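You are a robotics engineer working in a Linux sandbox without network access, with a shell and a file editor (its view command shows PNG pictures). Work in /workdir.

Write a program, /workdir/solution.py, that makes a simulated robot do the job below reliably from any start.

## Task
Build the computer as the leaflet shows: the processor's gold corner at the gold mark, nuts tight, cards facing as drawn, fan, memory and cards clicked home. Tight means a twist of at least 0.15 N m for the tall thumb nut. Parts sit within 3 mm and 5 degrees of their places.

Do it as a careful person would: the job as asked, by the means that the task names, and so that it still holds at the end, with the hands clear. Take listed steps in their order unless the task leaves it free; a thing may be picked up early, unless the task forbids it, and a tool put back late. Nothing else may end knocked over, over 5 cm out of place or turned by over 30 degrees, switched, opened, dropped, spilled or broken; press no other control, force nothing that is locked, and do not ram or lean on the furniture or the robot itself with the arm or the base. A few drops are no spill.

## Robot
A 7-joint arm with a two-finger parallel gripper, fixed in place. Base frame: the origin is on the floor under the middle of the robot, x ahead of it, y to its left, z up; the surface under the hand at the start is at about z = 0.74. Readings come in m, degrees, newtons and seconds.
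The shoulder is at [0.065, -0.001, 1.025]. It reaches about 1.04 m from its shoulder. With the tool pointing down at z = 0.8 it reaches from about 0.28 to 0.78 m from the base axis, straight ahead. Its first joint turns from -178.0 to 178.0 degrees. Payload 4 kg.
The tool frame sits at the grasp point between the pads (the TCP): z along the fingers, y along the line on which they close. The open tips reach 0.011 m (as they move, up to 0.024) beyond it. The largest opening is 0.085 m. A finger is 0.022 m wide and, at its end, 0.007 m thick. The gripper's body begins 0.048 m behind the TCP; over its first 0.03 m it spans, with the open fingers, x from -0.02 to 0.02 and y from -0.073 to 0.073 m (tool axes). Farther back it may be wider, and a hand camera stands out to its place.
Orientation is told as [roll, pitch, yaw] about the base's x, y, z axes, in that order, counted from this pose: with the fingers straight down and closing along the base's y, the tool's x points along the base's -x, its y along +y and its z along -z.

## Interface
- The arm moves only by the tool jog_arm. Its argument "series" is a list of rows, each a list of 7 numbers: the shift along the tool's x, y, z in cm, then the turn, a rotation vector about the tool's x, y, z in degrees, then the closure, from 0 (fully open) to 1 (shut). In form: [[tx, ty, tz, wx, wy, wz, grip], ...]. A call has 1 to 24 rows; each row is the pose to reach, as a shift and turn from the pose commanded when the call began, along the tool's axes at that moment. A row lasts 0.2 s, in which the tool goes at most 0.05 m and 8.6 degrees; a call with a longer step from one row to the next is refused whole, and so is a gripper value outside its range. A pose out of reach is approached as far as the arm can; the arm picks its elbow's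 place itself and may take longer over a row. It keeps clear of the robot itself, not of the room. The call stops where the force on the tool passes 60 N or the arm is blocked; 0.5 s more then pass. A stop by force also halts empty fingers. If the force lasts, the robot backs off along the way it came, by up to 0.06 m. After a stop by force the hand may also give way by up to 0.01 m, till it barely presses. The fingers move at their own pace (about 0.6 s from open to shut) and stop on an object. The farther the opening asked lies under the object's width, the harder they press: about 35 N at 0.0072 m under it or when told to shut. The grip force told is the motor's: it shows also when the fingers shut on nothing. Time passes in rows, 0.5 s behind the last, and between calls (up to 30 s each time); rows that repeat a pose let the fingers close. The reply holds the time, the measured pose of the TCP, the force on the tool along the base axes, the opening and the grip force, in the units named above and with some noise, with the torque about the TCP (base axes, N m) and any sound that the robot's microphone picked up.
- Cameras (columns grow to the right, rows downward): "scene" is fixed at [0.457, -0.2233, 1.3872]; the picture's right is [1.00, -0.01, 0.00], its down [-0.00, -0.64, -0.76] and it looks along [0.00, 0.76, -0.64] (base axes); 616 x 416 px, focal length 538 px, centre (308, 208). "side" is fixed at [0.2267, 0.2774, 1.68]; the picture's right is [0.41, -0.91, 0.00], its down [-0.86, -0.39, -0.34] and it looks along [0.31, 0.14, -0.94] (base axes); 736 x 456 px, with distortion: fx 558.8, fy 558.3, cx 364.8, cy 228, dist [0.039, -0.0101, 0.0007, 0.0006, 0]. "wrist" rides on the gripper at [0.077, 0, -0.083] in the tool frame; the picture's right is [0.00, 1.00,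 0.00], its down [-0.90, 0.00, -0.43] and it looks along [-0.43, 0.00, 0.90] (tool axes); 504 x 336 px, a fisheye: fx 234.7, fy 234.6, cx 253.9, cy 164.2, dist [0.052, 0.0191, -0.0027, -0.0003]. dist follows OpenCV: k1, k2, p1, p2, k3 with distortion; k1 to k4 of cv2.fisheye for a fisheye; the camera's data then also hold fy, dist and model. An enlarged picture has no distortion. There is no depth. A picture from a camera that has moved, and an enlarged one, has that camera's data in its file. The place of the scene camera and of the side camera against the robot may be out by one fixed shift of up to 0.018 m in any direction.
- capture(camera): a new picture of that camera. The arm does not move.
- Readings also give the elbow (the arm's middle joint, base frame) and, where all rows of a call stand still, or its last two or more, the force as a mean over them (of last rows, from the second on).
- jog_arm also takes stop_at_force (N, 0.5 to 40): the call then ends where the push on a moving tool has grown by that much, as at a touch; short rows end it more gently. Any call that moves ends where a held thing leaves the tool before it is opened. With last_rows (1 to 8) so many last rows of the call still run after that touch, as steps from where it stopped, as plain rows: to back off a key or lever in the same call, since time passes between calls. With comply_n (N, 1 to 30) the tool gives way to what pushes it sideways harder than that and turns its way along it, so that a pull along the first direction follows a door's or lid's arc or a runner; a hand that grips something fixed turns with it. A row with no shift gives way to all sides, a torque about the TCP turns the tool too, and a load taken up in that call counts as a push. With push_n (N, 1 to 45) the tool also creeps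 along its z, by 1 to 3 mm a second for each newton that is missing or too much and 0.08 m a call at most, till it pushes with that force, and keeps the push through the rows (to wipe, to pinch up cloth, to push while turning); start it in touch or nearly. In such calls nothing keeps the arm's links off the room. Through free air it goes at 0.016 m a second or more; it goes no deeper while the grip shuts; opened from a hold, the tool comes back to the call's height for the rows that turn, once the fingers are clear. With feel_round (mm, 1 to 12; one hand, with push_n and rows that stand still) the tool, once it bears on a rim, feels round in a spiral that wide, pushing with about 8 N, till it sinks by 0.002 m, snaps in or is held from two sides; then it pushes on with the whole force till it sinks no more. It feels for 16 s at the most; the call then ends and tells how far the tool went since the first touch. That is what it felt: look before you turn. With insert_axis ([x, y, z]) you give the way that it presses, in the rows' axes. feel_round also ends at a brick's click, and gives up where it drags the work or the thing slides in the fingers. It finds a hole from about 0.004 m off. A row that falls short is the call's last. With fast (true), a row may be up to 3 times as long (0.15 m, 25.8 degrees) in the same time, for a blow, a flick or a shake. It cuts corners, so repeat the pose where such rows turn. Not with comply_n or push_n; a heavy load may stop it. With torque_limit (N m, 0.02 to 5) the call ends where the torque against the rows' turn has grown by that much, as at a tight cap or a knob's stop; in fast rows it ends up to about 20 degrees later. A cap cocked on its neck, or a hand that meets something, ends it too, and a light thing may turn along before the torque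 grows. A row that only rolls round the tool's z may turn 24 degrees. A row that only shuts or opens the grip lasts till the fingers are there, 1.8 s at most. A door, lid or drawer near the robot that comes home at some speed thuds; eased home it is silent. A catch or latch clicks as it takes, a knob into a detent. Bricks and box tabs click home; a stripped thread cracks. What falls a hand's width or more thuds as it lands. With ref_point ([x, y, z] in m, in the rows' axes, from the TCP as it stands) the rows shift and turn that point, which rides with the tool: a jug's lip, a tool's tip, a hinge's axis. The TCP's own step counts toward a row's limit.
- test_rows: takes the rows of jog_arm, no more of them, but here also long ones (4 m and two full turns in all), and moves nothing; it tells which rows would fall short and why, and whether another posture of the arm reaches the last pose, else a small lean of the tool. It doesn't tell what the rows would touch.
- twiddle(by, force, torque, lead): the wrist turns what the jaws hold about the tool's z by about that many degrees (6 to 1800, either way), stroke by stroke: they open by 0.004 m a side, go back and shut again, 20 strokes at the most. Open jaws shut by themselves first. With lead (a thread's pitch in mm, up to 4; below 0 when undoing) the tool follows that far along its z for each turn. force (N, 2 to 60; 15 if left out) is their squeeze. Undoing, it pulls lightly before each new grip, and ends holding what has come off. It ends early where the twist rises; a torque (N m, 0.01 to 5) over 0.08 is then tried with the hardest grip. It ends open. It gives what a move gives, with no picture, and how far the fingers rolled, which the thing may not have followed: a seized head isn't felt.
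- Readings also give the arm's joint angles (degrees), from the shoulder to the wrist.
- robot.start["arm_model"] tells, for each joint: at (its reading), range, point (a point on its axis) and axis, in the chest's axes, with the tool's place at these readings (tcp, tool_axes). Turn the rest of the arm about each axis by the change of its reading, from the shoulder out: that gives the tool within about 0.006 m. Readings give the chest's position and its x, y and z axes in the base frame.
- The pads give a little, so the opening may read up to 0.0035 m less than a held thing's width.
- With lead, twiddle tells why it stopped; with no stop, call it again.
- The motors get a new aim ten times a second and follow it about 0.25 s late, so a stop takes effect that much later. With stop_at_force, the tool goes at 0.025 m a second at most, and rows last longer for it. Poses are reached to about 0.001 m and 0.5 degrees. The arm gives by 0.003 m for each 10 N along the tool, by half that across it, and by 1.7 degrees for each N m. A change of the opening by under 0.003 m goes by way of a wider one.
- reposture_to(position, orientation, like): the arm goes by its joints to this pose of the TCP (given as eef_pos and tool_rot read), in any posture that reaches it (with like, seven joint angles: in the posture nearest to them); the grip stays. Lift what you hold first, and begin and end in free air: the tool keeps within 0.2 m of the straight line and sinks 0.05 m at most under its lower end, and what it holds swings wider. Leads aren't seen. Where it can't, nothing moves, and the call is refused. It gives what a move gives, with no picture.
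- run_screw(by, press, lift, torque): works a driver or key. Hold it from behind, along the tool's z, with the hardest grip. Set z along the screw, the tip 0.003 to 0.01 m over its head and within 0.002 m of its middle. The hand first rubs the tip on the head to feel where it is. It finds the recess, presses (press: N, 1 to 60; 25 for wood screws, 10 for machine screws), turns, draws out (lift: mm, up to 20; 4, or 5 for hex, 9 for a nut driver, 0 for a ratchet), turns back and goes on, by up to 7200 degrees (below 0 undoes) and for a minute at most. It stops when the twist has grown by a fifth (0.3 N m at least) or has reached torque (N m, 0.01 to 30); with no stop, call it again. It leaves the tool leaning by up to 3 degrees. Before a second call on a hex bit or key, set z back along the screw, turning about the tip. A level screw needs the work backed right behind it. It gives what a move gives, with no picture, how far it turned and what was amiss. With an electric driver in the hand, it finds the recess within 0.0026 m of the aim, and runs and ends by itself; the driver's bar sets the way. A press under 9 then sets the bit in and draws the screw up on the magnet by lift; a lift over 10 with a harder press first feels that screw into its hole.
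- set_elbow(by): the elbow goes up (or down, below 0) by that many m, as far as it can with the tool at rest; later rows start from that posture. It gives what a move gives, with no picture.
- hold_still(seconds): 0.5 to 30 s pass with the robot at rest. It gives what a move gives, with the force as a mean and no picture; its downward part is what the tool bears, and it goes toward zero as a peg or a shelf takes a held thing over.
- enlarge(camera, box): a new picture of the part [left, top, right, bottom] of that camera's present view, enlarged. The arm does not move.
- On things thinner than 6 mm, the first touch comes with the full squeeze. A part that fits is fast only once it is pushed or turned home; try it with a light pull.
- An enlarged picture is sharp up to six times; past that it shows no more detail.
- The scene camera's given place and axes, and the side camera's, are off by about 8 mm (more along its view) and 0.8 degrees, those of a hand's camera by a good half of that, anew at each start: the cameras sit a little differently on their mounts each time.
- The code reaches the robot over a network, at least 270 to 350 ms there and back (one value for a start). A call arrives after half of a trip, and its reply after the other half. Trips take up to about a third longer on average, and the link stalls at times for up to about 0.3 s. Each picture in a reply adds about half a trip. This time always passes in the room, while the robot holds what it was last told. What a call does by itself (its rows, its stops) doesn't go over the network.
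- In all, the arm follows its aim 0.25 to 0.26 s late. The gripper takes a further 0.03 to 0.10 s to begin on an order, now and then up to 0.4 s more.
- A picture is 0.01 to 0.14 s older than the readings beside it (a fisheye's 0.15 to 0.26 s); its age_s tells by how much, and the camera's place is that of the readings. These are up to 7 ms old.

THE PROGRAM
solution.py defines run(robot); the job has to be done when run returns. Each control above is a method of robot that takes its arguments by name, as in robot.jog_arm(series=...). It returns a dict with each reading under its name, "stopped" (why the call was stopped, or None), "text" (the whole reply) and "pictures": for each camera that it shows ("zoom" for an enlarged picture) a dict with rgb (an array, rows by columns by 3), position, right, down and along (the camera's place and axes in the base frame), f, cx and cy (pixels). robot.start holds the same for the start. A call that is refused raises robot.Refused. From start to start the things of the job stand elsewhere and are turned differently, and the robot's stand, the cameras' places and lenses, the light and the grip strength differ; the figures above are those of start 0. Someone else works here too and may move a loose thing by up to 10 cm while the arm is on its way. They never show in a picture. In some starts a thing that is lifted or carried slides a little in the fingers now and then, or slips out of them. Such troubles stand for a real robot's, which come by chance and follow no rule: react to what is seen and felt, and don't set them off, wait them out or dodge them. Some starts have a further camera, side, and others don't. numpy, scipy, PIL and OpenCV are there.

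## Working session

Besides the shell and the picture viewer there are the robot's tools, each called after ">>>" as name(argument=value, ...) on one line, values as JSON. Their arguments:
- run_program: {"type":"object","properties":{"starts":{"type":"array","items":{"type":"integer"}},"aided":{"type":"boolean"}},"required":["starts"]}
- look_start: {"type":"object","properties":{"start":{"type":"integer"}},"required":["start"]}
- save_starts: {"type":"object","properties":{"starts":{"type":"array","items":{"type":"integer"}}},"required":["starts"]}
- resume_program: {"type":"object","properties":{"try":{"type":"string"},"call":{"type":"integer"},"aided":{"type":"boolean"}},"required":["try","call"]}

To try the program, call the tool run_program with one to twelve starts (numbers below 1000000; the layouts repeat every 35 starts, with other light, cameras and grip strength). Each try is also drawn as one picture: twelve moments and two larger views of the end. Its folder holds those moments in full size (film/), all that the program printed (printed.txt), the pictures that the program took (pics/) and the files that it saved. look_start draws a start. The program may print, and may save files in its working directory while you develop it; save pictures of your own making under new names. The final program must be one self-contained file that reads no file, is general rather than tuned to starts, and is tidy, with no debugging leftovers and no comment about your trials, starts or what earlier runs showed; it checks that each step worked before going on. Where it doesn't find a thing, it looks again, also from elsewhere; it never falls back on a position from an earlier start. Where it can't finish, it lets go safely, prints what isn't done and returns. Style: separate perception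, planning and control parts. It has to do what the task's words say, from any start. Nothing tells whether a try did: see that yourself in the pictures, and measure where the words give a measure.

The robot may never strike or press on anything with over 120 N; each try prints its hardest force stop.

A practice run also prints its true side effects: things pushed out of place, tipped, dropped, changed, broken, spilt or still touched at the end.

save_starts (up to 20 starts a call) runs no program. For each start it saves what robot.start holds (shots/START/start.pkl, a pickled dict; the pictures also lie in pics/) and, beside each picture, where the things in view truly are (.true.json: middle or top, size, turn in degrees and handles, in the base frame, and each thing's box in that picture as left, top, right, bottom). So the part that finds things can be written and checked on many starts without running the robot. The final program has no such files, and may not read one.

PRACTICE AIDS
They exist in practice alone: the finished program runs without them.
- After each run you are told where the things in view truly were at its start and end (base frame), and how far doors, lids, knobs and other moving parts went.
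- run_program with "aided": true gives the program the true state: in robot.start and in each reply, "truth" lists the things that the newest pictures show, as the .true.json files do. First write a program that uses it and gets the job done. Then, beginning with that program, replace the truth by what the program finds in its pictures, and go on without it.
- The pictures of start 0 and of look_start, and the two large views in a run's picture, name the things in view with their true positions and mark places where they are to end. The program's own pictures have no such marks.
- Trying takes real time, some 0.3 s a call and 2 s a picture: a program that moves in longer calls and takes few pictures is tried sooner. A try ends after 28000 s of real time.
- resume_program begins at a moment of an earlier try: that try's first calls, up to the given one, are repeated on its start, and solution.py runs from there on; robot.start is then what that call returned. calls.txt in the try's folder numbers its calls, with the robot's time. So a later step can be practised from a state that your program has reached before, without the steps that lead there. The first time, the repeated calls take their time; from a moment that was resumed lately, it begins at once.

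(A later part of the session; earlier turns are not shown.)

```bash
cd /workdir && cat src/c_fit.py src/d1_board.py
```

```text
from a_geometry import *
#>>

# -------------------------------------------------------------- perception

def opponent(rgb):
    """Log brightness and two colour differences, in which light and colour cast are mere offsets."""
    log = np.log(rgb.astype('f4') + 20)
    return np.stack([log.mean(-1), 1.5 * (log[..., 0] - log[..., 1]), 1.5 * (log[..., 1] - log[..., 2])], -1)


class View:
    """A picture with its camera. told is the camera's pose as reported, pose the corrected one."""

    def __init__(self, picture):
        self.rgb, self.model = picture['rgb'], picture.get('model')
        self.size = np.array(self.rgb.shape[1::-1])
        self.focal = np.array([picture['f'], picture.get('fy', picture['f'])])
        self.centre = np.array([picture['cx'], picture['cy']]) - .5
        self.lens = np.array(picture.get('dist', ()))
        left, _, right = np.linalg.svd(np.array([picture[k] for k in ('right', 'down', 'along')]).T)
        self.told = self.pose = frame(1000 * np.array(picture['position']), left @ right)
        self.smooth = cv2.GaussianBlur(self.rgb.astype('f4'), (0, 0), .7)
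        self.tool, self.screens, self.fields = None, [], {}

    def pixels(self, points):
        """Where points given in the camera's frame show."""
        if self.model == 'fisheye':
            angle = np.arctan2(np.linalg.norm(points[..., :2], axis=-1, keepdims=True), points[..., 2:])
            angle = np.minimum(angle, 1.5)
            flat = unit(points[..., :2]) * angle * np.polyval([*self.lens[::-1], 1], angle ** 2)
        else:
            flat = points[..., :2] / np.maximum(points[..., 2:], 1)
            if self.lens.size:
                flat = flat * np.polyval([*self.lens[1::-1], 1], np.minimum((flat ** 2).sum(-1, keepdims=True), 1))
        return flat * self.focal + self.centre

    def project(self, points):
        return self.pixels(apply(inv(self.pose), points))

    def scale(self, point):
        """Pixels to the mm at this point."""
        return self.focal[0] / np.linalg.norm(self.pose[:3, 3] - point)

    def place(self, pixel, height):
        """The point at this height that shows at the pixel of an enlarged picture."""
        ray = self.pose[:3, :3] @ np.r_[(pixel - self.centre) / self.focal, 1]
        return self.pose[:3, 3] + ray * (height - self.pose[2, 3]) / ray[2]

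    def shows(self, points, margin=2):
        """Which points lie in the picture and are not behind a screen, such as a finger."""
        pixels = self.project(points)
        clear = ((pixels > margin) & (pixels < self.size - 1 - margin)).all(-1)
        for pose, solids in self.screens:
            back = inv(pose)
            for solid in solids:
                clear[clear] = ~solid.blocks(apply(back, self.pose[:3, 3]), apply(back, points[clear]), .7)
        return clear

    def sample(self, pixels, image=None):
        pixels = pixels.astype('f4')
        return cv2.remap(self.smooth if image is None else image, pixels[..., 0], pixels[..., 1],
                         cv2.INTER_CUBIC if image is None else cv2.INTER_LINEAR, borderMode=cv2.BORDER_REPLICATE)

    def field(self, blur):
        """The picture's edges, spread by the blur, as vectors at twice the angle of their normals."""
        if blur not in self.fields:
            root = 16 * np.sqrt(self.smooth.clip(0) + 10)
            dx, dy = (cv2.Sobel(root, cv2.CV_32F, *order) / 8 for order in ((1, 0), (0, 1)))
            doubled = ((dx + 1j * dy) ** 2).sum(-1)
            slope = 16 * np.sqrt(doubled)
            crest = cv2.Canny(slope.real.astype('i2'), slope.imag.astype('i2'), 30, 30, L2gradient=True) > 0
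            doubled *= crest / (abs(doubled) + 25)
            spread = 2.5 * blur * cv2.GaussianBlur(np.dstack([doubled.real, doubled.imag]), (0, 0), blur)
            self.fields[blur] = spread / np.maximum(1, np.linalg.norm(spread, axis=-1, keepdims=True))
        return self.fields[blur]

    @cached_property
    def hsv(self):
        return cv2.split(cv2.cvtColor(self.smooth / 255, cv2.COLOR_RGB2HSV))

    @cached_property
    def standing_out(self):
        """Which pixels differ from the surface around them."""
        surface = cv2.resize(cv2.medianBlur(self.rgb[::3, ::3].copy(), 31), self.rgb.shape[1::-1])
        return np.linalg.norm(opponent(self.smooth) - opponent(surface), axis=-1) > .25

    def painted(self, least_hue, greatest_hue, least_saturation, *_):
        """Which pixels have this colour."""
        hue, saturation, value = self.hsv
        return ((hue - least_hue) % 360 <= greatest_hue - least_hue) & (saturation > least_saturation) & (value > .12)

    def share(self, mask, corners):
        """How much of the outline around these points the mask fills."""
        inside = np.zeros(mask.shape, 'u1')
        cv2.fillConvexPoly(inside, cv2.convexHull(self.project(corners).round().astype('i4')), 1)
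        return (mask & (inside > 0)).sum() / max(inside.sum(), 1)

    def edges(self, shape, pose, margin=2):
        """The shape's edge points in view: own coordinates, pixels, normals, and how much each counts."""
        eye = apply(inv(pose), self.pose[:3, 3])
        points, ways, outline = shape.seen_from(eye)
        keep = self.shows(apply(pose, points), margin)
        points, ways = points[keep], ways[keep]
        pixels = self.project(apply(pose, points))
        along = self.project(apply(pose, points + .1 * ways)) - pixels
        broadside = np.linalg.norm(np.cross(ways, unit(points - eye)), axis=1)
        return points, pixels, unit(along)[:, ::-1] * [-1, 1], np.where(outline[keep], 1, .6) * broadside


def match_edges(view, shape, pose, reach):
    """Pairs each edge point of the shape with the picture's edge within reach pixels of it."""
    points, pixels, normals, worth = view.edges(shape, pose, reach + 3)
    if not len(points):
        return points, pixels, normals, np.zeros(0)
    offsets, along = np.arange(-reach - 1, reach + 1.01, .5), normals[:, ::-1] * [1, -1]
    line = pixels[:, None] + offsets[:, None] * normals[:, None]
    profile = sum(view.sample(line + k * along[:, None]) for k in (-1.5, 0, 1.5)) / 3
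    slope = np.linalg.norm(profile[:, 2:] - profile[:, :-2], axis=2)
    before, peak, after, offsets = slope[:, :-2], slope[:, 1:-1], slope[:, 2:], offsets[2:-2]
    merit = np.where((peak > before) & (peak >= after) & (peak > 3),
                     np.sqrt(peak) * np.exp(-.5 * (offsets / (.6 * reach)) ** 2), 0)
    best = np.arange(len(points)), merit.argmax(1)
    before, peak, after = before[best], peak[best], after[best]
    offset = offsets[best[1]] + .25 * (before - after) / np.minimum(before - 2 * peak + after, -1e-6)
    weight = (merit[best] > 0) * np.minimum(peak, 20) / 20 * worth
    return points, pixels + (offset * (weight > 0))[:, None] * normals, normals, weight


def adjust(views, shape, pose, freedom, mount_freedom=None, reaches=(12, 8, 6, 4, 3, 2), about=None):
    """Moves the shape, and if asked the camera on its mount, till its edges lie on those in the views.

    The freedoms tell how far each of the six coordinates is expected to be out, in the shape's frame or the
    frame about. Returns the pose, the camera's correction and the share of edge points that lie on an edge.
    """
    freedom = np.r_[freedom, () if mount_freedom is None else mount_freedom]
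    stiffness, change = np.diag(1 / (freedom + 1e-4) ** 2), np.zeros(len(freedom))
    cameras, support, about = [view.pose for view in views], 0., pose if about is None else about

    def place(x):
        if mount_freedom is not None:
            for view, camera in zip(views, cameras):
                view.pose = camera @ nudge(x[6:])
        return about @ nudge(x[:6]) @ inv(about) @ pose

    def misses(x):
        at = place(x)
        return np.concatenate([((view.project(apply(at, points)) - found) * normals).sum(1)
                               for view, (points, found, normals, _) in zip(views, pairs)])

    for reach in reaches:
        at = place(change)
        pairs = [match_edges(view, shape, at, reach) for view in views]
        strength, miss = np.concatenate([p[3] for p in pairs]), misses(change)
        if len(miss) < 20:
            support = 0.
            break
        slopes = np.stack([(misses(change + d) - miss) / .01 for d in .01 * np.eye(len(change))], 1)
        step = np.zeros(len(change))
        for k in range(8):
            weight = strength / (1 + ((miss + slopes @ step) / max(.5, .5 * reach * .7 ** k)) ** 2)
            step = -np.linalg.solve(slopes.T @ (slopes * weight[:, None]) + stiffness,
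                                    slopes.T @ (weight * miss) + stiffness @ change)
        change += step
        support = np.mean((strength > 0) & (abs(miss + slopes @ step) < 1.2))
    return place(change), nudge(np.r_[change[6:], np.zeros(6)]), support
from c_fit import *
from b_kit import *
#>>

def board_pattern():
    """The board from above at 1 mm a pixel, with zero mean."""
    x, y = np.meshgrid(*[np.arange(-150, 151)] * 2)
    paint = np.tile(np.float32((20, 65, 45)), (*x.shape, 1))
    patches = [(slot, colour) for slots, colour in SLOTS.values() for slot in slots]
    patches += [((0, 32, 47, 47), SLOTS['white'][1]), ((0, 32, 38, 38), SLOTS['yellow'][1])]
    for (x0, y0, length, width), colour in patches:
        paint[(abs(x - x0) < length / 2) & (abs(y - y0) < width / 2)] = colour
    pattern, inside = opponent(cv2.GaussianBlur(paint, (0, 0), 2.5)), (abs(x) < 103) & (abs(y) < 88)
    return (pattern - pattern[inside].mean(0)) * inside[..., None]


def spot_board(view, around, span, yaws, grain):
    """Correlates the board's pattern with the picture laid flat. Returns the score and the board's pose."""
    steps = np.arange(-span - 150, span + 150, grain)
    x, y = np.meshgrid(around[0] + steps, around[1] + steps)
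    pixels = view.project(np.stack([x, y, np.full(x.shape, around[2] + SLOT_TOP - 2)], -1))
    flat = opponent(view.sample(pixels, cv2.GaussianBlur(view.smooth, (0, 0), 1)))
    window, size, pattern = (int(190 / grain) | 1,) * 2, int(300 / grain) | 1, board_pattern()
    contrast = window[0] * np.sqrt((cv2.blur(flat ** 2, window) - cv2.blur(flat, window) ** 2).sum(-1).clip(0) + .03)
    inner, best = np.s_[size // 2:-(size // 2), size // 2:-(size // 2)], (-1., None)
    for yaw in yaws:
        warp = cv2.getRotationMatrix2D((150, 150), -float(yaw), 1 / grain) + [0, 0, size // 2 - 150]
        template = cv2.warpAffine(pattern, warp, (size, size))
        score = cv2.matchTemplate(flat, template / np.linalg.norm(template), cv2.TM_CCORR) / contrast[inner]
        at = np.unravel_index(score.argmax(), score.shape)
        if score[at] > best[0]:
            best = score[at], shift(x[inner][at], y[inner][at], around[2]) @ turn('z', yaw)
    return best


def calibrate(views, board):
    """The board's pose and the correction of the camera's reported pose, from views at several angles."""
    corners = np.array([(90 * i, 70 * j, SLOT_TOP) for i, j in CORNERS])
    guesses = [spot_board(view, board[:3, 3], 30, yaw_of(board) + np.arange(-5, 6), 1.5)[1] for view in views]

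    def misses(x):
        points = apply(board @ nudge([*x[:3], 0, 0, x[3]]), corners)
        return np.r_[np.ravel([view.pixels(apply(inv(view.told @ nudge(x[4:])), points)) - pixels
                               for view, pixels in seen]), .02 * x[4:]]

    for _ in range(3):
        seen = []
        for view, guess in zip(views, guesses):
            pose, _, support = max((adjust([view], BOARD, raised(guess, height), (5, 5, 10, 2, 2, 2))
                                    for height in (-8, -4, 0, 4, 8)), key=lambda fit: fit[2])
            if support > .6:
                seen.append((view, view.project(apply(pose, corners))))
        if len(seen) < 4:
            raise Setback('the board is not clear in enough views')
        x = least_squares(misses, np.zeros(10), loss='soft_l1').x
        for view in views:
            view.pose = view.told @ nudge(x[4:])
        board, more, support = adjust(views, BOARD, board @ nudge([*x[:3], 0, 0, x[3]]),
                                      (2, 2, 2, 0, 0, 1), (2, 2, 2, 1, 1, 1), (4, 3, 2, 2))
        guesses = [board] * len(views)
    note('calibrated', gap(np.eye(4), board), gap(np.eye(4), nudge(x[4:]) @ more), support)  #dev
    if support < .8:
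        raise Setback('the views of the board disagree')
    return board, nudge(x[4:]) @ more


class Eye:
    """The wrist camera."""

    def __init__(self, robot, arm):
        self.robot, self.arm = robot, arm
        self.whole = View(robot.capture(camera='wrist')['pictures']['wrist'])
        self.mount, self.correction = inv(arm.pose) @ self.whole.told, np.eye(4)

    def look(self, target, radius, others=()):
        """An enlarged picture of what lies within the radius of the target; the hand and other parts may screen it."""
        local = apply(inv(self.arm.pose @ self.mount @ self.correction), target)
        half = np.clip(self.whole.focal[0] * np.arctan(radius / np.linalg.norm(local)), 42, 160)
        centre = np.clip(self.whole.pixels(local), half, self.whole.size - half)
        corners = [int(c) for c in (*(centre - half), *(centre + half))]
        view = View(self.robot.enlarge(camera='wrist', box=corners)['pictures']['zoom'])
        view.pose, view.tool = view.told @ self.correction, view.told @ inv(self.mount)
        view.screens = [(view.tool, hand_solids(self.arm.opening)),
                        *((part.pose, [s for s in part.shape.solids if s.hides]) for part in others)]
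        return view
```

```bash
cd /workdir && cat src/d2_parts.py src/e_plan.py
```

```text
from d1_board import *
#>>

SURE, POSSIBLE = .55, .35  # merits of a match


def blobs(view, kind, level):
    """Places where a patch of about the part's size and colour shows, each with its strength."""
    mask = (view.standing_out & (view.painted(*kind.colour) if kind.colour else True)).astype('f4')
    size = .3 * kind.shape.radius * view.scale(view.place(view.centre, level))
    peak = cv2.GaussianBlur(mask, (0, 0), size) - cv2.GaussianBlur(mask, (0, 0), 2 * size)
    tops = peak == cv2.dilate(peak, np.ones((int(3 * size) | 1,) * 2))
    height = level + .6 * np.ptp(kind.shape.corners[:, 2])
    return [(peak[row, column], view.place(np.array([column, row]), height))
            for row, column in np.argwhere(tops & (peak > .2 * (kind.colour[3] if kind.colour else .4)))]


def resting_poses(kind, floors, grain, fallen):
    """The ways in which the part may stand, or have fallen, over the base's origin, each with its shape."""
    shape = kind.shape if fallen else kind.in_holder or kind.shape
    falls = {NUT: (180, 81), SINK: (180,), PROCESSOR: (180,), FAN: (180, 90)}.get(kind, (90, -90))
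    for angle in falls if fallen else (0,):
        tilt, span = turn('x', angle) @ shift(*-kind.shape.middle), 360 if angle % 180 else kind.symmetry
        count = max(1, int(np.radians(span) * shape.radius / (1.3 * grain)))
        for floor in floors:
            lift = floor - apply(tilt, shape.corners)[:, 2].min()
            yield from ((shape, shift(z=lift) @ turn('z', span * k / count) @ tilt) for k in range(count))


def match_score(views, shape, pose, grain, shifts=np.zeros((1, 2))):
    """How well the shape's edges lie along those in the views, from -1 to 1, at each level shift."""
    total, count = 0, 0
    for view in views:
        points, ways, outline = shape.seen_from(apply(inv(pose), view.pose[:3, 3]))
        some = np.s_[::max(1, len(points) // 100)]
        points, ways = apply(pose, points[some]), ways[some] @ pose[:3, :3].T
        pixels, *others = view.project(np.stack([points, points + [1, 0, 0], points + [0, 1, 0], points + ways]))
        per_x, per_y, along = others - pixels
        weight = np.where(outline[some], 1, .6) * np.linalg.norm(along, axis=1)
        angle = 2 * np.arctan2(along[:, 1], along[:, 0])
        found = cv2.remap(view.field(max(1, round(.55 * grain * view.scale(pose[:3, 3])))),
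                          (pixels[:, None] + shifts @ np.stack([per_x, per_y], 1)).astype('f4'), None, cv2.INTER_LINEAR)
        total -= (weight * np.cos(angle)) @ found[..., 0] + (weight * np.sin(angle)) @ found[..., 1]
        count += weight.sum()
    return total / count


def refine(views, kind, shape, pose, free_tilt=False):
    """The part, fitted to the views from about this pose."""
    tilt = 4 if free_tilt or kind is SINK or tilt_of(pose) > 10 else 0
    reaches, grain = ((10, 6, 4, 3, 2), 2) if views[0].scale(pose[:3, 3]) > 1.8 else ((5, 3, 2), 3)
    pose, _, support = adjust(views, shape, pose, (3, 3, 3, tilt, tilt, 4 if kind.symmetry else 0), reaches=reaches)
    merit = match_score(views, shape, pose, grain)[0] * min(1, support / .6)
    if kind.colour:
        paint = np.mean([view.share(view.painted(*kind.colour), apply(pose, kind.shape.corners)) for view in views])
        merit *= min(1, paint / kind.colour[3])
    return Part(kind, pose, shape, float(merit))


def recognise(views, kind, around, floors, span, grain, fallen=False):
    """The best match for a part of this kind within the span around a place."""
    steps = np.arange(-span, span + .1, grain)
    shifts, matches = np.stack(np.meshgrid(steps, steps), -1).reshape(-1, 2), []
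    for shape, rest in resting_poses(kind, floors, grain, fallen):
        pose = shift(*around[:2]) @ rest
        scores = match_score(views, shape, pose, grain, shifts)
        matches.append((scores.max(), shape, shift(*shifts[scores.argmax()]) @ pose))
    matches.sort(key=lambda match: -match[0])
    return max((refine(views, kind, shape, pose) for score, shape, pose in matches[:3] if score >= matches[0][0] - .04),
               key=lambda part: part.merit)


def floors_at(board, kind, place):
    """The heights on which a part may rest at this place."""
    local = apply(inv(board), place) * [1, 1, 0]
    off_mat, heights = MAT.distance(local + [0, 0, TABLE_TOP / 2] + [[20 * i, 20 * j, 0] for i, j in CORNERS]), []
    if off_mat.min() < 0:
        heights += [0, 10] if kind is PROCESSOR else [0]
    if off_mat.max() > 0:
        heights += [TABLE_TOP + 4 * (kind is SINK)]
    if abs(local[0]) < 115 and abs(local[1]) < 100:
        heights += [BOARD_TOP, SLOT_TOP]
    return board[2, 3] + np.array(heights)


def find_parts(views, kind, board, wanted, known, fallen=False, on_board=False):
    """What looks like a part of this kind in the views, best first, apart from the known parts."""
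    found, tried = [], []
    reach = .7 * kind.shape.radius * np.array([(1, 0, 0), (0, 1, 0), (-1, 0, 0), (0, -1, 0)])
    for _, place in sorted((blob for view in views for blob in blobs(view, kind, board[2, 3])), key=lambda b: -b[0]):
        x, y, _ = apply(inv(board), place)
        sure = [*known, *(part for part in found if part.merit > SURE)]
        showing = [view for view in views if view.shows(place + reach).all()]
        if len(sure) - len(known) == wanted:
            break
        if (not showing or abs(x) > 480 or not -215 < y < 200 or abs(x) < 110 and abs(y) < 97 and not on_board
                or any(np.linalg.norm(place - other) < 10 for other in tried)
                or any(solid.distance(apply(inv(part.pose), place)) < 6 for part in sure for solid in part.shape.solids)):
            continue
        tried.append(place)
        span = 27 if kind is PROCESSOR else 9 + .4 * kind.shape.radius
        part = recognise(showing, kind, place, floors_at(board, kind, place), span, 3, fallen)
        twins = [other for other in found if np.linalg.norm(other.middle - part.middle) < 16]
        if (all(part.merit > other.merit for other in twins) and part.merit > POSSIBLE
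                and all(np.linalg.norm(other.middle - part.middle) > 16 for other in known)):
            found = [other for other in found if other not in twins] + [part]
    return sorted(found, key=lambda part: -part.merit)


def gold_corner(views, pose, near, far):
    """The pose, turned by quarter turns so that the gold patch lies in its corner at -x, -y."""
    patch = [(-near, -near, 0), (-far, -near, 0), (-far, -far, 0), (-near, -far, 0)]
    poses = [pose @ turn('z', angle) for angle in (0, 90, 180, 270)]
    gold = [np.mean([view.share(view.painted(*PROCESSOR.colour), apply(at, patch)) for view in views]) for at in poses]
    if max(gold) < .15 or max(gold) < 2 * sorted(gold)[-2]:
        raise Setback('no gold corner shows')
    return poses[int(np.argmax(gold))]


def along_fins(views, pose):
    """The heat sink's pose, with y along its fins."""
    steps = np.linspace(-15, 15, 90)
    top = apply(pose, np.stack([*np.meshgrid(steps, steps), np.full((90, 90), 24.)], -1))
    stripes = sum(np.array([abs(np.diff(view.sample(view.project(top)), axis=axis)).mean() for axis in (0, 1)])
                  for view in views)
    return pose @ turn('z', 90 * (stripes[0] > stripes[1]))


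def free_spots(views, board):
    """Places on the mat where nothing shows."""
    spots, square = [], np.array([(24 * i, 24 * j, 0) for i, j in CORNERS])
    for x in range(-240, 241, 20):
        for y in range(-150, 81, 20):
            corners = apply(board, square + [x, y, 0])
            shares = [view.share(view.standing_out, corners) for view in views if view.shows(corners).all()]
            if shares and min(shares) < .004 and (abs(x) > 135 or abs(y) > 122):
                spots.append(corners.mean(0))
    return spots
from b_kit import *
#>>

# ---------------------------------------------------------------- planning

def tool_pose(place, yaw, lean=(0., 0.)):
    """The tool pointing down, turned by yaw, then leaned by a level rotation vector."""
    return shift(*place) @ nudge([0, 0, 0, *lean, 0]) @ turn('z', yaw) @ FLIP


def yaw_and_lean(tool):
    back = -tool[:3, 2]
    lean = unit(np.cross(UP, back))[:2] * np.degrees(np.arccos(np.clip(back[2], -1, 1)))
    return yaw_of(nudge([0, 0, 0, *-lean, 0]) @ tool @ FLIP), lean


class Reach:
    """What the arm can reach with its elbow up, from the robot's own account of its joints."""

    def __init__(self, start):
        model = start['arm_model']
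        joints = 1000 * (np.array(model['point']) + start['chest position'])
        self.shoulder = np.r_[joints[0, :2], joints[1, 2]]
        self.upper, self.fore = np.linalg.norm(joints[3] - joints[1]), np.linalg.norm(joints[5] - joints[3])
        self.span = self.upper + self.fore - 14
        self.hand = np.linalg.norm(1000 * (np.array(model['tcp']) - model['point'][5]))

    def wrist(self, tool):
        return apply(tool, [0, 0, -self.hand]) - self.shoulder

    def azimuth(self, tool):
        return float(np.degrees(np.arctan2(*self.wrist(tool)[1::-1])))

    def roll(self, tool):
        """About what the last joint reads at this pose."""
        return float(wrap(180 - self.azimuth(tool) + yaw_and_lean(tool)[0]))

    def allows(self, tool):
        wrist = self.wrist(tool)
        span, out = np.linalg.norm(wrist), np.linalg.norm(wrist[:2])
        if not (290 < span < self.span and out > 200 and abs(self.roll(tool)) < 150):
            return False
        pitch = np.arctan2(wrist[2], out) - np.arccos((span ** 2 + self.fore ** 2 - self.upper ** 2)
                                                      / (2 * span * self.fore))
        forearm = np.r_[wrist[:2] / out * np.cos(pitch), np.sin(pitch)]
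        return bool(forearm @ tool[:3, 2] > np.cos(np.radians(108)))

    def outward(self, place):
        return np.r_[unit(place[:2] - self.shoulder[:2]), 0]

    def leaned(self, tool, pivot=None):
        """The pose, leaned about the pivot as little as brings the wrist within reach."""
        pivot = tool[:3, 3] if pivot is None else pivot
        axis = np.cross(self.outward(pivot), UP)
        for angle in range(50):
            pose = shift(*pivot) @ nudge([0, 0, 0, *(angle * axis)]) @ shift(*-pivot) @ tool
            if np.linalg.norm(self.wrist(pose)) < self.span - 2:
                break
        return pose

    def drawn_in(self, tool):
        """The pose, shifted towards the robot as little as brings the wrist within reach."""
        while np.linalg.norm(self.wrist(tool)) > self.span - 4 and np.linalg.norm(self.wrist(tool)[:2]) > 200:
            tool = shift(*(-2 * self.outward(tool[:3, 3]))) @ tool
        return tool

    def facing(self, place, roll, lean=(0., 0.)):
        """The tool at this place, turned so that the last joint reads about roll."""
        return tool_pose(place, roll - 180 + self.azimuth(tool_pose(place, 0, lean)), lean)

    def tidy(self, tool):
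        """A pose at the same place that is well within the last joint's range."""
        return self.facing(tool[:3, 3], np.clip(self.roll(tool), -130, 130), yaw_and_lean(tool)[1])

    def line(self, start, goal, roll, step):
        """Poses from start to goal that turn the way the last joint allows, and its reading at the goal."""
        (yaw, lean), (goal_yaw, goal_lean) = yaw_and_lean(start), yaw_and_lean(goal)
        swing = wrap(self.azimuth(goal) - self.azimuth(start))
        spin = wrap(goal_yaw - yaw)
        spin += 360 * round((self.roll(goal) - (roll + spin - swing)) / 360)
        way = goal[:3, 3] - start[:3, 3]
        count = int(max(np.linalg.norm(way) / step, np.hypot(spin, 1.3 * np.linalg.norm(goal_lean - lean)) / 7.5)) + 1
        return [tool_pose(start[:3, 3] + share * way, yaw + share * spin, lean + share * (goal_lean - lean))
                for share in np.arange(1, count + 1) / count], roll + spin - swing


def lowest(tool, opening):
    """The height of the hand's lowest point."""
    return min(apply(tool, solid.corners)[:, 2].min() for solid in hand_solids(opening, camera=True))


def viewpoint(reach, mount, target, distance, roll, clear_of, slant=0., aside=0.):
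    """A pose from which the camera sees the target past the open fingers, with the hand above clear_of."""
    sight = apply(frame(axes=mount[:3, :3]), [0, -np.sin(np.radians(12)), np.cos(np.radians(12))])
    while True:
        tool = reach.facing(target, roll) @ turn('y', slant) @ shift(*-(mount[:3, 3] + distance * sight + [0, aside, 0]))
        tool = reach.leaned(tool, target)
        if lowest(tool, WIDEST) >= clear_of:
            return tool
        distance += 10
```

```bash
cd /workdir && cat src/e2_grips.py src/f_arm.py
```

```text
from e_plan import *
#>>

# Where the fingers take a part: the point between the pads, the turns of the closing line about z,
# the width there, how much wider the fingers come, and how far their tips go beyond the point.
PINCHES = {
    PROCESSOR: ((0, 0, -2), range(0, 360, 90), 37.5, 14, 2.3),
    SINK: ((0, 0, 15), range(0, 360, 90), 54.9, 17, 10),
    NUT: ((0, 0, -5.9), range(0, 360, 30), 22.2, 13, 7),
    FAN: ((0, 0, -5.5), range(0, 360, 90), 50.1, 13, 5.5),
    MEMORY: ((0, 0, -10), (0, 180), 6, 7, 10),
    BLUE: ((0, 0, -13), (0, 180), 8.1, 8, 13),
    RED: ((-6, -5.35, -15), (0, 180), 12.5, 8, 15),
    PURPLE: ((0, -2, -12), (0, 180), 5.7, 7, 12),
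    YELLOW: ((-12, -2, -12), (0, 180), 5.7, 7, 11)}
# Ways to take less of the part: sideways and back along the fingers, with what that costs.
YIELDS = ((0, 0, 0), (0, 2, 4), (4, 0, 6), (-4, 0, 6), (4, 2, 10), (-4, 2, 10), (0, 4, 14), (5, 4, 18), (-5, 4, 18), (0, 6.5, 25), (5, 6.5, 28), (-5, 6.5, 28))


@dataclass
class Transfer:
    """How a part is taken, and where it goes."""
    part: Part
    held: np.ndarray  # the part's pose in the tool's frame
    width: float
    opening: float
    goal: np.ndarray


class Bench:
    """Where the board and the parts are, and what the hand can do among them."""

    def __init__(self, reach, board):
        self.reach, self.board, self.parts = reach, board, []

    def obstacles(self, place, but):
        """Solids and edge points of what stands near the place."""
        things = [(self.board, BOARD), (self.board, FITTINGS), (self.board @ BEHIND_MAT, LEAFLET),
                  *((part.pose, part.shape) for part in self.parts
                    if part is not but and np.linalg.norm(part.middle - place) < 200)]
        return [(inv(pose), shape.solids) for pose, shape in things], np.concatenate(
            [apply(pose, shape.points[::3]) for pose, shape in things])

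    def room(self, tool, opening, obstacles):
        """The least distance between the hand and the obstacles or the table."""
        bodies, points = obstacles
        hand, points = hand_solids(opening, camera=True), apply(inv(tool), points)
        corners = apply(tool, np.concatenate([solid.corners for solid in hand]))
        return min(corners[:, 2].min() - self.board[2, 3] - TABLE_TOP,
                   *(solid.distance(points).min() for solid in hand),
                   *(solid.distance(apply(back, corners)).min() for back, solids in bodies for solid in solids))

    def headroom(self, tools, opening, load):
        """How high the tool has to be for the hand and its load to pass over everything at these poses."""
        cell, corner = 4, np.array([-600, -400])
        relief = np.full((200, 300), TABLE_TOP, 'f4')
        for pose, shape in ((self.board, BOARD), (self.board, FITTINGS), *((p.pose, p.shape) for p in self.parts)):
            for solid in shape.solids:
                points, layer = apply(inv(self.board) @ pose, solid.corners), np.full_like(relief, TABLE_TOP)
                hull = cv2.convexHull(((points[:, :2] - corner) / cell).round().astype('i4'))
                relief = np.maximum(relief, cv2.fillConvexPoly(layer, hull, points[:, 2].max()))
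        relief = cv2.dilate(relief, np.ones((7, 7)))
        cloud = np.concatenate([*(solid.lattice(12) for solid in hand_solids(opening, camera=True)),
                                *(apply(load.held, solid.lattice(12)) for solid in load.part.kind.shape.solids)])
        heights = []
        for tool in tools:
            points = apply(inv(self.board) @ tool, cloud)
            column, row = np.clip((points[:, :2] - corner) / cell, 0, (299, 199)).round().astype(int).T
            heights.append(tool[2, 3] + (np.maximum(relief[row, column] + 12, 50) - points[:, 2]).max())
        return max(heights)

    def can_work_at(self, tool, slack=0.):
        """Whether the arm gets to the pose and can rise from it; slack is a lean that would do no harm."""
        return all(self.reach.allows(shift(*(-5.4 * slack * self.reach.outward(tool[:3, 3]))) @ raised(tool, height))
                   for height in (0, 35))

    def transfer(self, part, goals, in_line=False):
        """The easiest way to bring the part to one of the goals, given with their costs, or None.

        in_line asks for a grip with the fingers along the part's axis.
        """
        centre, turns, width, spare, bite = PINCHES[part.kind]
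        leans = (0,) if in_line else range(-180, 180, 5) if part.kind is NUT else range(-35, 36, 5)
        stances = [shift(*centre) @ turn('z', angle) @ turn('y', lean) @ FLIP @ shift(z=bite - tip_depth(width))
                   for angle in turns for lean in leans]

        def strain(tool):
            lean = 180 - tilt_of(tool)
            return lean + lean ** 2 / 50 + 40 * abs(tool[2, 1]) + 1000 * (lean > 76 or abs(tool[2, 1]) > .3)

        stances = [s for s in stances if strain(part.pose @ s) < 130 and self.can_work_at(part.pose @ s)]
        options = sorted((cost + strain(part.pose @ s) + strain(goal @ s), i, k)
                         for i, s in enumerate(stances) for k, (goal, cost) in enumerate(goals) if strain(goal @ s) < 1000)
        itself = [(inv(part.pose), part.shape.solids)], apply(part.pose, part.shape.points[::3])
        here, theres = self.obstacles(part.middle, part), {}

        @cache
        def room_here(i, aside, back):
            tool = part.pose @ stances[i] @ shift(aside, 0, -back)
            if self.room(tool, width + spare, itself) < .5:
                return -1
            return min(self.room(tool, opening, here) for opening in (width, width + spare))

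        best, checks = (np.inf, None), 0
        for cost, i, k in options:
            goal = goals[k][0]
            if cost >= best[0] or checks > 1500:
                break
            if not self.can_work_at(goal @ stances[i], slack=2):
                continue
            cost += .03 * (abs(self.reach.roll(part.pose @ stances[i])) + abs(self.reach.roll(goal @ stances[i])))
            for aside, back, extra in YIELDS:
                if cost + extra >= best[0] or room_here(i, aside, back) < .8:
                    continue
                stance, checks = stances[i] @ shift(aside, 0, -back), checks + 1
                if k not in theres:
                    theres[k] = self.obstacles(goal[:3, 3], part)
                room = min(room_here(i, aside, back), self.room(raised(goal @ stance, 2), width + 5, theres[k]))
                if room >= .8 and cost + extra + 2 * max(0, 8 - room) < best[0]:
                    best = cost + extra + 2 * max(0, 8 - room), Transfer(part, inv(stance), width, width + spare, goal)
        return best[1]

    def to_seat(self, part, seat):
        """The transfer of a part into its seat, or None."""
        turns = {NUT: range(0, 360, 30), FAN: range(0, 360, 90), SINK: (0, 180)}.get(part.kind, (0,))
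        return self.transfer(part, [(seat @ turn('z', angle), 0) for angle in turns], in_line=part.kind is NUT)

    def to_spot(self, part, spots):
        """The transfer of a part to one of the free spots, from where it is easier to take, or None.

        It is stood upright if the hand can turn it that far. If not, it is laid with its foot away from the robot.
        """
        def handiness(spot):
            crowd = min([np.linalg.norm((other.middle - spot)[:2]) - other.kind.shape.radius
                         for other in self.parts if other is not part] + [60])
            return abs(np.linalg.norm((spot - self.reach.shoulder)[:2]) - 520) / 10 + 60 - crowd

        def resting(spot, axes):
            pose = axes @ shift(*-part.kind.shape.middle)
            return shift(*spot) @ raised(pose, -apply(pose, part.kind.shape.corners)[:, 2].min())

        goals = []
        for spot in sorted(spots, key=handiness)[:3]:
            goals += [(resting(spot, turn('z', yaw)), 0) for yaw in range(0, 360, 30)]
            away = np.degrees(np.arctan2(*self.reach.outward(spot)[1::-1])) - 90
            goals += [(resting(spot, turn('z', away + yaw) @ turn('x', tilt)), 250 + abs(yaw) / 5 + tilt - 90)
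                      for yaw in range(-120, 121, 40) for tilt in (90, 100, 110) if tilt_of(part.pose) > 45 and part.kind is NUT]
        return self.transfer(part, goals)
from e_plan import *
#>>

# ----------------------------------------------------------------- control

class Arm:
    """Moves the tool along poses given in the base frame."""

    def __init__(self, robot):
        self.robot = robot
        self.reach = Reach(robot.start)
        self._read(robot.start)
        self.aim, self.doubt = self.pose, 1.
        self.closure = float(np.clip(1 - self.opening / WIDEST, 0, 1))

    def _read(self, reply):
        self.reply, self.joints = reply, np.array(reply['joint angles'])
        axes = Rotation.from_euler('xyz', reply['tool_rot'], degrees=True).as_matrix()
        self.pose = frame(1000 * np.array(reply['eef_pos']), axes) @ FLIP
        self.opening, self.squeeze = 1000 * reply['opening'], reply['gripper_force']
        self.force = np.array(reply.get('mean force', reply['force']))

    def command(self, name, **arguments):
        """Runs one of the robot's own routines; returns why it stopped, if it did."""
        self._read(getattr(self.robot, name)(**arguments))
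        self.aim, self.doubt = self.pose, 1.
        return self.reply['stopped']

    def jog(self, poses, opening=None, at_rest=True, **options):
        """One call with a row for each pose; returns why it stopped, if it did.

        Rows count from the commanded pose, which the robot doesn't tell. The aim is an
        estimate of it, drawn towards the measured pose whenever the arm is at rest.
        """
        if opening is not None:
            self.closure = float(np.clip(1 - opening / WIDEST, 0, 1))
        rows = [[*(step[:3] / 10).tolist(), *step[3:].tolist(), self.closure]
                for step in (gap(self.aim, pose) for pose in poses)]
        self._read(self.robot.jog_arm(series=rows, **options))
        off = gap(poses[-1], self.pose)
        self.doubt += .02 + ((10 * np.linalg.norm(rows[-1][:3]) + 3 * np.linalg.norm(rows[-1][3:6])) / 100) ** 2
        if self.reply['stopped'] or 'push_n' in options or at_rest and abs(off).max() > 3:
            self.aim, self.doubt = self.pose, 1.
        elif at_rest and np.linalg.norm(self.force) < 6:
            share = self.doubt / (self.doubt + 1)
            self.aim, self.doubt = poses[-1] @ nudge(share * off), share
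        else:
            self.aim = poses[-1]
        return self.reply['stopped']

    def follow(self, goals, opening=None, step=40., **options):
        """Goes through the goals on straight lines; returns why it stopped, if it did."""
        poses, at, roll = [], self.aim, self.joints[6]
        for goal in goals:
            line, roll = self.reach.line(at, goal, roll, step)
            poses, at = poses + line, goal
        poses += [at] * (2 if step > 10 else 1 if step > 2 else 0)
        while poses:
            count = min(24, len(poses))
            while np.linalg.norm(gap(self.aim, poses[count - 1])[3:]) > 165:
                count -= 1
            stopped = self.jog(poses[:count], opening, count == len(poses), **options)
            if stopped:
                return stopped
            poses = poses[count:]
        return None

    def move(self, *goals, opening=None, step=40., **options):
        """Like follow, where the way should be free."""
        stopped = self.follow(goals, opening, step, **options)
        if stopped:
            raise Setback(f'the arm stopped on its way ({stopped[:90]})')

    def grip(self, opening):
        self.jog([self.aim], opening)

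    def straighten(self):
        """Brings the elbow up over the line from the shoulder to the hand."""
        if self.joints[1] < 0 or abs(self.joints[2]) > 40:
            goal = self.reach.tidy(self.pose)
            self.command('reposture_to', position=(goal[:3, 3] / 1000).tolist(),
                         orientation=Rotation.from_matrix((goal @ FLIP)[:3, :3]).as_euler('xyz', degrees=True).tolist(),
                         like=[self.reach.azimuth(goal), 25., 0., 80., 0., 75., self.reach.roll(goal)])
```

```bash
cd /workdir && cat src/g_job.py; cat dev/hooks.py dev/sh.py
```

```text
from d2_parts import *
from e2_grips import *
from f_arm import *
#>>

CLEAR = 95.  # nothing on the mat stands this high
TWIST, PITCH = .25, .8
# For each kind: the height over its seat from which it is eased in, the height below which
# it has caught its socket, studs or slot, and the push that clicks it home.
SEATING = {PROCESSOR: (8, 1.7, 0), SINK: (15, 4, 0), NUT: (13, 6.6, 0), FAN: (10, 2, 28), MEMORY: (11, 2, 33),
           **{kind: (11, 2, 28) for kind in (BLUE, RED, PURPLE, YELLOW)}}


class Scout:
    """Takes the hand's camera round the bench and keeps the bench up to date."""

    def __init__(self, robot, arm):
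        self.robot, self.arm, self.eye = robot, arm, Eye(robot, arm)
        self.bench = Bench(arm.reach, None)

    @property
    def level(self):
        return self.bench.board[2, 3]

    def view(self, target, radius, distance, roll, slant=0., aside=0., but=None):
        tool = viewpoint(self.arm.reach, self.eye.mount, target, distance, roll, self.level + CLEAR - 10, slant, aside)
        self.arm.move(tool, opening=WIDEST)
        return self.look(target, radius, but)

    def look(self, target, radius, but=None):
        return self.eye.look(target, radius, [part for part in self.bench.parts if part.seated and part is not but])

    def wide_views(self, places):
        return [self.view(apply(self.bench.board, [x, y, 10]), 165, 340, 0, -8) for x, y in places]

    def close_views(self, part):
        rolls = (-45, 45) if self.arm.joints[6] < 0 else (45, -45)
        return [self.view(part.middle, part.shape.radius + 18, 180, roll, but=part) for roll in rolls]

    def find_board(self):
        """Spots the board from afar, then measures it and the camera's mounting from close by."""
        bench, table = self.bench, (0, 0, 750)
        pictures = [self.robot.capture(camera='scene')['pictures']['scene']]
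        _, bench.board = spot_board(View(pictures[0]), table, 750, range(-180, 180, 4), 4)
        self.arm.straighten()
        views = [self.view(apply(bench.board, [0, 0, SLOT_TOP]), 170, 300, 130)]
        _, bench.board = spot_board(views[0], bench.board[:3, 3], 70, yaw_of(bench.board) + np.arange(-8, 9, 2), 3)
        views += [self.view(apply(bench.board, [0, 0, SLOT_TOP]), 125, *stand) for stand in (
            (230, 100, 10, 100), (190, 60, -25, 0), (230, 0, 10, -100),
            (150, -40, 0, 0), (230, -85, -20, 100), (190, -125, 15, -60))]
        bench.board, self.eye.correction = calibrate(views, bench.board)
        return inv(bench.board) @ gold_corner(views, bench.board @ raised(SOCKET, BOARD_TOP), 25, 31)

    def track_board(self, view):
        """Follows the small shifts that pushing gives the board."""
        bench = self.bench
        board, _, support = adjust([view], BOARD, bench.board, (1, 1, 0, 0, 0, .05), reaches=(8, 5, 3, 2))
        note('board', gap(bench.board, board)[[0, 1, 5]], support)  #dev
        if support > .6:
            for part in bench.parts:
                if part.seated:
                    part.pose = board @ inv(bench.board) @ part.pose
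            bench.board = board

    def survey(self, wanted):
        """Looks over the whole mat and around it for the parts that are still loose."""
        bench = self.bench
        views = self.wide_views([(-270, 70), (-270, -120), (0, -150), (220, -120), (220, 60), (0, 0)])
        bench.parts = [part for part in bench.parts if part.seated]
        for kind in (MEMORY, RED, BLUE, YELLOW, PURPLE, FAN, PROCESSOR, SINK, NUT):
            if wanted.count(kind):
                bench.parts += [part for part in self.sight(views, kind, wanted.count(kind)) if part.merit > SURE]
        note('survey', [(p.kind.name[:3], *apply(inv(bench.board), p.middle).round().astype(int).tolist(), round(p.merit, 2)) for p in bench.parts if not p.seated])  #dev

    def sight(self, views, kind, count):
        """Parts of this kind in the views that the bench doesn't know of, standing or fallen, best first."""
        bench = self.bench
        found = find_parts(views, kind, bench.board, count, bench.parts)
        sure = [part for part in found if part.merit > SURE]
        if len(sure) < count:
            found += find_parts(views, kind, bench.board, count - len(sure), bench.parts + sure, fallen=True)
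        return sorted(found, key=lambda part: -part.merit)

    def measure(self, part):
        """Measures a loose part from close by. Returns whether it is there."""
        kind, board, views = part.kind, self.bench.board, self.close_views(part)
        floors = floors_at(board, kind, part.middle)
        seen = recognise(views, kind, part.middle, floors, 16, 2)
        if seen.merit < .7:
            seen = max(seen, recognise(views, kind, part.middle, floors, 16, 2, fallen=True), key=lambda p: p.merit)
        note('measure', kind.name, seen.merit, seen.middle - part.middle, tilt_of(seen.pose))  #dev
        if seen.merit < (.62 if tilt_of(seen.pose) < 45 else .45):
            return False
        part.pose, part.shape, part.merit = seen.pose, seen.shape, seen.merit
        if tilt_of(part.pose) < 45:
            if kind is PROCESSOR:
                part.pose = gold_corner(views, part.pose, 11, 17)
            elif kind is SINK:
                part.pose = along_fins(views, part.pose)
            elif kind.symmetry == 180 and abs(wrap(yaw_of(inv(board) @ part.pose) - 90 * (kind is MEMORY))) > 90:
                part.pose = part.pose @ turn('z', 180)
        return True

    def find(self, kind):
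        """The nearest loose part of this kind, freshly measured. Looks again where it has gone."""
        bench = self.bench
        loose = [part for part in bench.parts if part.kind is kind and not part.seated]
        places = []
        if loose:
            part = min(loose, key=lambda part: apart(part.pose, bench.board))
            if self.measure(part):
                return part
            bench.parts.remove(part)
            places = [[apply(inv(bench.board), part.middle)[:2]]]
        places += [[(-270, 70), (-270, -120), (0, -150), (220, -120), (220, 60), (0, 0)],
                   [(-380, 100), (-380, -90), (-150, -20), (100, -60), (330, -90), (330, 90)]]
        for round_ in places:
            for part in self.sight(self.wide_views(round_), kind, 1)[:3]:
                if self.measure(part):
                    bench.parts.append(part)
                    return part
        raise Setback(f'the {kind.name} is nowhere to be seen')

    def offset(self, part):
        """How far a part that should be in its seat is from it, or None if it doesn't show there."""
        seen = refine(self.close_views(part), part.kind, part.shape, part.pose, free_tilt=True)
        note('inspect', part.kind.name, gap(part.pose, seen.pose), seen.merit)  #dev
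        return gap(part.pose, seen.pose) if seen.merit > .4 else None


class Hand:
    """Takes, carries and fits parts."""

    def __init__(self, arm, scout):
        self.arm, self.scout, self.bench = arm, scout, scout.bench
        self.load = None  # the transfer under way
        self.first_fit = None

    def lift(self, height):
        """Rises straight up to this height of the tool, gently at first."""
        arm = self.arm
        rise = height - arm.aim[2, 3]
        if rise > 1:
            arm.move(raised(arm.aim, min(20, rise)), step=4)
        if rise > 21:
            arm.move(arm.reach.drawn_in(raised(arm.aim, height - arm.aim[2, 3])), step=20)

    def clear_height(self, tool):
        """The height at which the empty hand, turned like this, is over everything."""
        return tool[2, 3] + self.scout.level + CLEAR - lowest(tool, self.arm.opening)

    def rise(self):
        self.lift(self.clear_height(self.arm.aim))

    def travel(self, tool, opening=None):
        """Comes down to the pose from above. A load is carried low."""
        arm = self.arm
        if self.load:
            way, _ = arm.reach.line(arm.aim, tool, arm.joints[6], 10)
            height = self.bench.headroom([arm.aim, *way], arm.opening, self.load)
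            self.lift(height)
        else:
            height = self.clear_height(tool)
            self.rise()
        arm.move(arm.reach.drawn_in(raised(tool, max(0., height - tool[2, 3]))), opening=opening, step=25 if self.load else 40)
        arm.move(arm.reach.leaned(tool), step=5, stop_at_force=8)

    def slip(self, view):
        """Where the load shows in the fingers, against where it should be, about the pads."""
        load = self.load
        pads, pose = view.tool @ shift(z=tip_depth(load.width) - 6), view.tool @ load.held
        seen, _, support = adjust([view], load.part.kind.shape, pose, (1, .1, 1, .05, 1, .05), about=pads)
        note('slip', gap(pads, seen @ inv(pose) @ pads), support)  #dev
        return inv(view.tool) @ seen

    def take(self, transfer):
        arm, part = self.arm, transfer.part
        tool = part.pose @ inv(transfer.held)
        way_up = unit(UP - tool[2, 1] * tool[:3, 1])
        top = apply(part.pose, part.shape.corners)[:, 2].max()
        self.travel(shift(*(way_up * (top + 10 - lowest(tool, transfer.width)))) @ tool, transfer.opening)
        view = self.scout.look(part.middle, part.shape.radius + 12)
        seen, _, support = adjust([view], part.shape, part.pose, (1, 1, 0, 0, 0, 1), about=shift(*part.middle))
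        note('hover', gap(part.pose, seen), support, match_score([view], part.shape, seen, 2))  #dev
        if support < .4 or apart(seen, part.pose) > 2.5:
            raise Setback(f'the {part.kind.name} has moved')
        arm.follow([tool], step=2, stop_at_force=5)
        off = gap(tool, arm.pose)
        if abs(off[:3]).max() > 2.5:
            raise Setback(f'the fingers met something over the {part.kind.name}')
        arm.grip(0)
        note('grip', off, gap(tool, arm.pose), arm.opening, arm.squeeze, arm.force)  #dev
        if abs(arm.opening - transfer.width) > 3:
            arm.grip(transfer.opening)
            raise Setback(f'the fingers did not close on the {part.kind.name}')
        transfer.held = inv(nudge(gap(tool, arm.pose) * [1, 0, 1, 0, 1, 0])) @ transfer.held
        self.load = transfer
        self.first_fit = self.slip(self.scout.look(part.middle, part.shape.radius + 12))
        self.bench.parts.remove(part)

    def let_go(self, pose, seated):
        """Opens the fingers on the load, which is then at this pose."""
        load, self.load = self.load, None
        self.arm.grip(load.opening)
        load.part.pose, load.part.shape, load.part.seated = pose, load.part.kind.shape, seated
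        self.bench.parts.append(load.part)
        self.rise()

    def put_down(self):
        """Sets the load down at its goal by touch."""
        tool = self.load.goal @ inv(self.load.held)
        self.travel(raised(tool, 12))
        if not self.arm.follow([raised(tool, -4)], step=.6, stop_at_force=3):
            note('no touch')  #dev
        note('put', gap(self.load.goal, self.arm.pose @ self.load.held), self.arm.force)  #dev
        self.let_go(self.arm.pose @ self.load.held, False)

    def push(self, force, rows, **options):
        """Presses straight down."""
        self.arm.jog([self.arm.aim] * rows, push_n=force, insert_axis=(-self.arm.aim[2, :3]).tolist(), **options)

    def insert(self):
        """Eases the load into its seat and, if it clicks home, pushes it there. Returns the seat."""
        arm, load, kind = self.arm, self.load, self.load.part.kind
        hover, caught, force = SEATING[kind]
        seat = inv(self.bench.board) @ load.goal

        def tool_at(height):
            pose = raised(self.bench.board @ seat, height)
            return arm.reach.leaned(pose @ inv(load.held), apply(pose, [0, 0, -kind.height]))

        def height():
            return (arm.pose @ load.held)[2, 3] - (self.bench.board @ seat)[2, 3]

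        self.travel(tool_at(hover))
        for attempt in range(3):
            load.part.pose = arm.pose @ load.held
            view = self.scout.look(load.part.middle, kind.shape.radius + 12)
            fit = self.slip(view)
            if kind is SINK:
                load.held = fit
            self.scout.track_board(self.scout.eye.look(apply(load.goal, [0, 0, -kind.height]), 90, [
                load.part, *(part for part in self.bench.parts if part.seated)]))
            arm.move(tool_at(hover - 1.5), step=.5)
            arm.follow([tool_at(-2)], step=.5, stop_at_force=4)
            note('touch', gap(self.bench.board @ seat, arm.pose @ load.held), arm.force, arm.reply['stopped'])  #dev
            if force:
                self.push(force, 18, comply_n=2)
                note('push', gap(self.bench.board @ seat, arm.pose @ load.held), arm.force, arm.reply.get('heard'), arm.reply['stopped'])  #dev
            if height() > caught:
                self.push(force or 8, 4, feel_round=3)
                note('feel', gap(self.bench.board @ seat, arm.pose @ load.held), arm.force, arm.reply['text'])  #dev
            if height() < caught:
                return self.bench.board @ seat
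            arm.move(tool_at(hover), step=2)
        raise Setback(f'the {kind.name} does not go into its place')

    def tighten(self, seat):
        """Runs the nut that the fingers hold down its stud until it is tight."""
        arm = self.arm
        for _ in range(6):
            stopped = arm.command('twiddle', by=1080, force=15, torque=TWIST, lead=PITCH)
            note('twiddle', gap(seat, arm.pose @ self.load.held)[:3], tilt_of(arm.pose), arm.reply['fingers rolled'], stopped)  #dev
            if stopped:
                return
            arm.move(arm.reach.leaned(arm.reach.facing(np.r_[seat[:2, 3], arm.pose[2, 3]], arm.joints[6])), step=2)
        raise Setback('the nut does not come tight')


# ----------------------------------------------------------------- the job

def card_seats(kind, colour):
    return [(kind, shift(x, y, SLOT_TOP + kind.height) @ turn('z', 90 * (width > length)) @ shift(-kind.tongue))
            for x, y, length, width in SLOTS[colour][0]]


def leaflet_steps(mark):
    """The parts in the leaflet's order, each with its seat on the board."""
    memory = sorted(card_seats(MEMORY, 'white'), key=lambda step: (step[1][0, 3] > 0, abs(step[1][0, 3])))
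    return [(PROCESSOR, raised(mark, 26.5 - BOARD_TOP)), (SINK, raised(SOCKET, 29.5)),
            *((NUT, raised(STUDS[k], 72.2)) for k in (0, 2, 1, 3)), (FAN, raised(SOCKET, 68.5)), *memory,
            *card_seats(RED, 'red'), *card_seats(BLUE, 'blue'),
            *card_seats(YELLOW, 'yellow'), *card_seats(PURPLE, 'purple')]


def install(scout, hand, kind, seat):
    bench = scout.bench
    part = scout.find(kind)
    for _ in range(4):
        transfer = bench.to_seat(part, bench.board @ seat)
        if transfer:
            break
        spots = free_spots(scout.wide_views([(-170, -90)]), bench.board)
        transfer = bench.to_spot(part, spots)
        note('regrasp', len(spots), transfer and (180 - tilt_of(part.pose @ inv(transfer.held)), 180 - tilt_of(transfer.goal @ inv(transfer.held)), apply(inv(bench.board), transfer.goal[:3, 3])))  #dev
        if not transfer:
            raise Setback(f'there is no way to take the {kind.name}')
        hand.take(transfer)
        hand.put_down()
        part = scout.find(kind)
    else:
        raise Setback(f'the {kind.name} does not come to stand handily')
    hand.take(transfer)
    pose = hand.insert()
    if kind is NUT:
        hand.tighten(pose)
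    hand.let_go(pose, True)
    scout.offset(part)


def run(robot):
    robot = watch(robot)  #dev
    arm = Arm(robot)
    scout = Scout(robot, arm)
    hand = Hand(arm, scout)
    WATCH.update(scout=scout, hand=hand, arm=arm)  #dev
    steps = leaflet_steps(scout.find_board())
    scout.survey([kind for kind, _ in steps])
    steps = steps[:WATCH.get('steps')]  #dev
    for kind, seat in steps:
        for attempt in range(3):
            try:
                note('==', kind.name)  #dev
                install(scout, hand, kind, seat)
                break
            except Setback as setback:
                print(f'{kind.name}: {setback}')
                note('SETBACK', setback)  #dev
                if hand.load:
                    hand.let_go(arm.pose @ hand.load.held, False)
                hand.rise()
    WATCH['save']()  #dev

# ---- development hooks
import pickle as _pk, time as _tm, os as _os
WATCH = {}
_LOG = open('log.txt', 'w', buffering=1)
np.set_printoptions(precision=1, suppress=True, linewidth=250)
def _fmt(x):
    if isinstance(x, (float, np.floating)): return f'{x:.2f}'
    if isinstance(x, str): return x.replace('\n', '; ')[:330]
    return str(x)
def note(*a):
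    print(f"[{WATCH.get('n', 0)} {WATCH.get('t', 0):.0f}s]", *map(_fmt, a), file=_LOG)
def watch(robot):
    _os.makedirs('shots', exist_ok=True)
    class W:
        start = robot.start
        def __getattr__(s, k):
            def call(**kw):
                r = getattr(robot, k)(**kw); WATCH['n'] = WATCH.get('n', 0) + 1; WATCH['t'] = r.get('time_s', WATCH.get('t', 0))
                if r.get('heard'): note('  heard', r['heard'])
                if r.get('stopped') and 'as much as was asked' not in r['stopped']: note('  stopped', k, r['stopped'])
                if k == 'enlarge' and 'scout' in WATCH:
                    h, sc = WATCH['hand'], WATCH['scout']; L = h.load
                    _pk.dump(dict(pic=r['pictures']['zoom'], HE=sc.eye.correction, mount=sc.eye.mount, opening=WATCH['arm'].opening, board=sc.bench.board, truth=r.get('truth'),
                                  load=L and (L.part.kind.name, L.held, L.width), parts=[(p.kind.name, p.pose, p.seated, p.shape is not p.kind.shape) for p in sc.bench.parts]), open(f"shots/{WATCH['n']}.pkl", 'wb'))
                    if L and r.get('truth'):
                        T = WATCH['arm'].pose; m = apply(T @ L.held, L.part.kind.shape.middle)
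                        t = min(r['truth'], key=lambda t: np.linalg.norm(1000 * np.array(t['centre']) - m))
                        note('  truth', t['name'][:6], T[:3, :3].T @ (1000 * np.array(t['centre']) - m), 'tilt', t['tilt'])
                return r
            return call
    WATCH['save'] = lambda: print('time', WATCH['t'], 'calls', WATCH['n'], 'cpu', round(_tm.process_time()))
    return W()
START = int(_os.getcwd().split('start')[-1].split('_')[0]) if 'start' in _os.getcwd() else -1
def begin(robot):
    robot = watch(robot); arm = Arm(robot); scout = Scout(robot, arm); hand = Hand(arm, scout)
    WATCH.update(scout=scout, hand=hand, arm=arm)
    return robot, arm, scout, hand
import sys,time,pickle,glob,re,os; sys.path[:0]=['/workdir','/workdir/src','/workdir/dev']
from g_job import *
import g_job,lay
from mont import mont
np.set_printoptions(precision=2,suppress=True,linewidth=200)
KINDS={k.name:k for k in PINCHES}
def shot(run,n):
    S=pickle.load(open(f'/workdir/runs/{run}/shots/{n}.pkl','rb')); v=View(S['pic']); v.pose=v.told@S['HE']; v.tool=v.told@inv(S['mount']); v.screens=[(v.tool,hand_solids(S['opening']))]; v.S=S; v.n=n; return v
def ids(run): return sorted(int(os.path.basename(f)[:-4]) for f in glob.glob(f'/workdir/runs/{run}/shots/*.pkl'))
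def draw(v,shape=None,T=None,sc=1.,col=(0,255,255),im=None):
    if im is None: im=cv2.resize(v.rgb[...,::-1],None,fx=sc,fy=sc,interpolation=cv2.INTER_CUBIC)
    if shape is not None:
      for u in v.edges(shape,T)[1]:
        u=(u+.5)*sc-.5; cv2.circle(im,(int(u[0]*16),int(u[1]*16)),10,col,-1,cv2.LINE_AA,4)
    return im
import d1_board,d2_parts,e2_grips
def _note(*a): print(*a)
for _m in (g_job,d1_board,d2_parts,e2_grips): _m.note=_note
```

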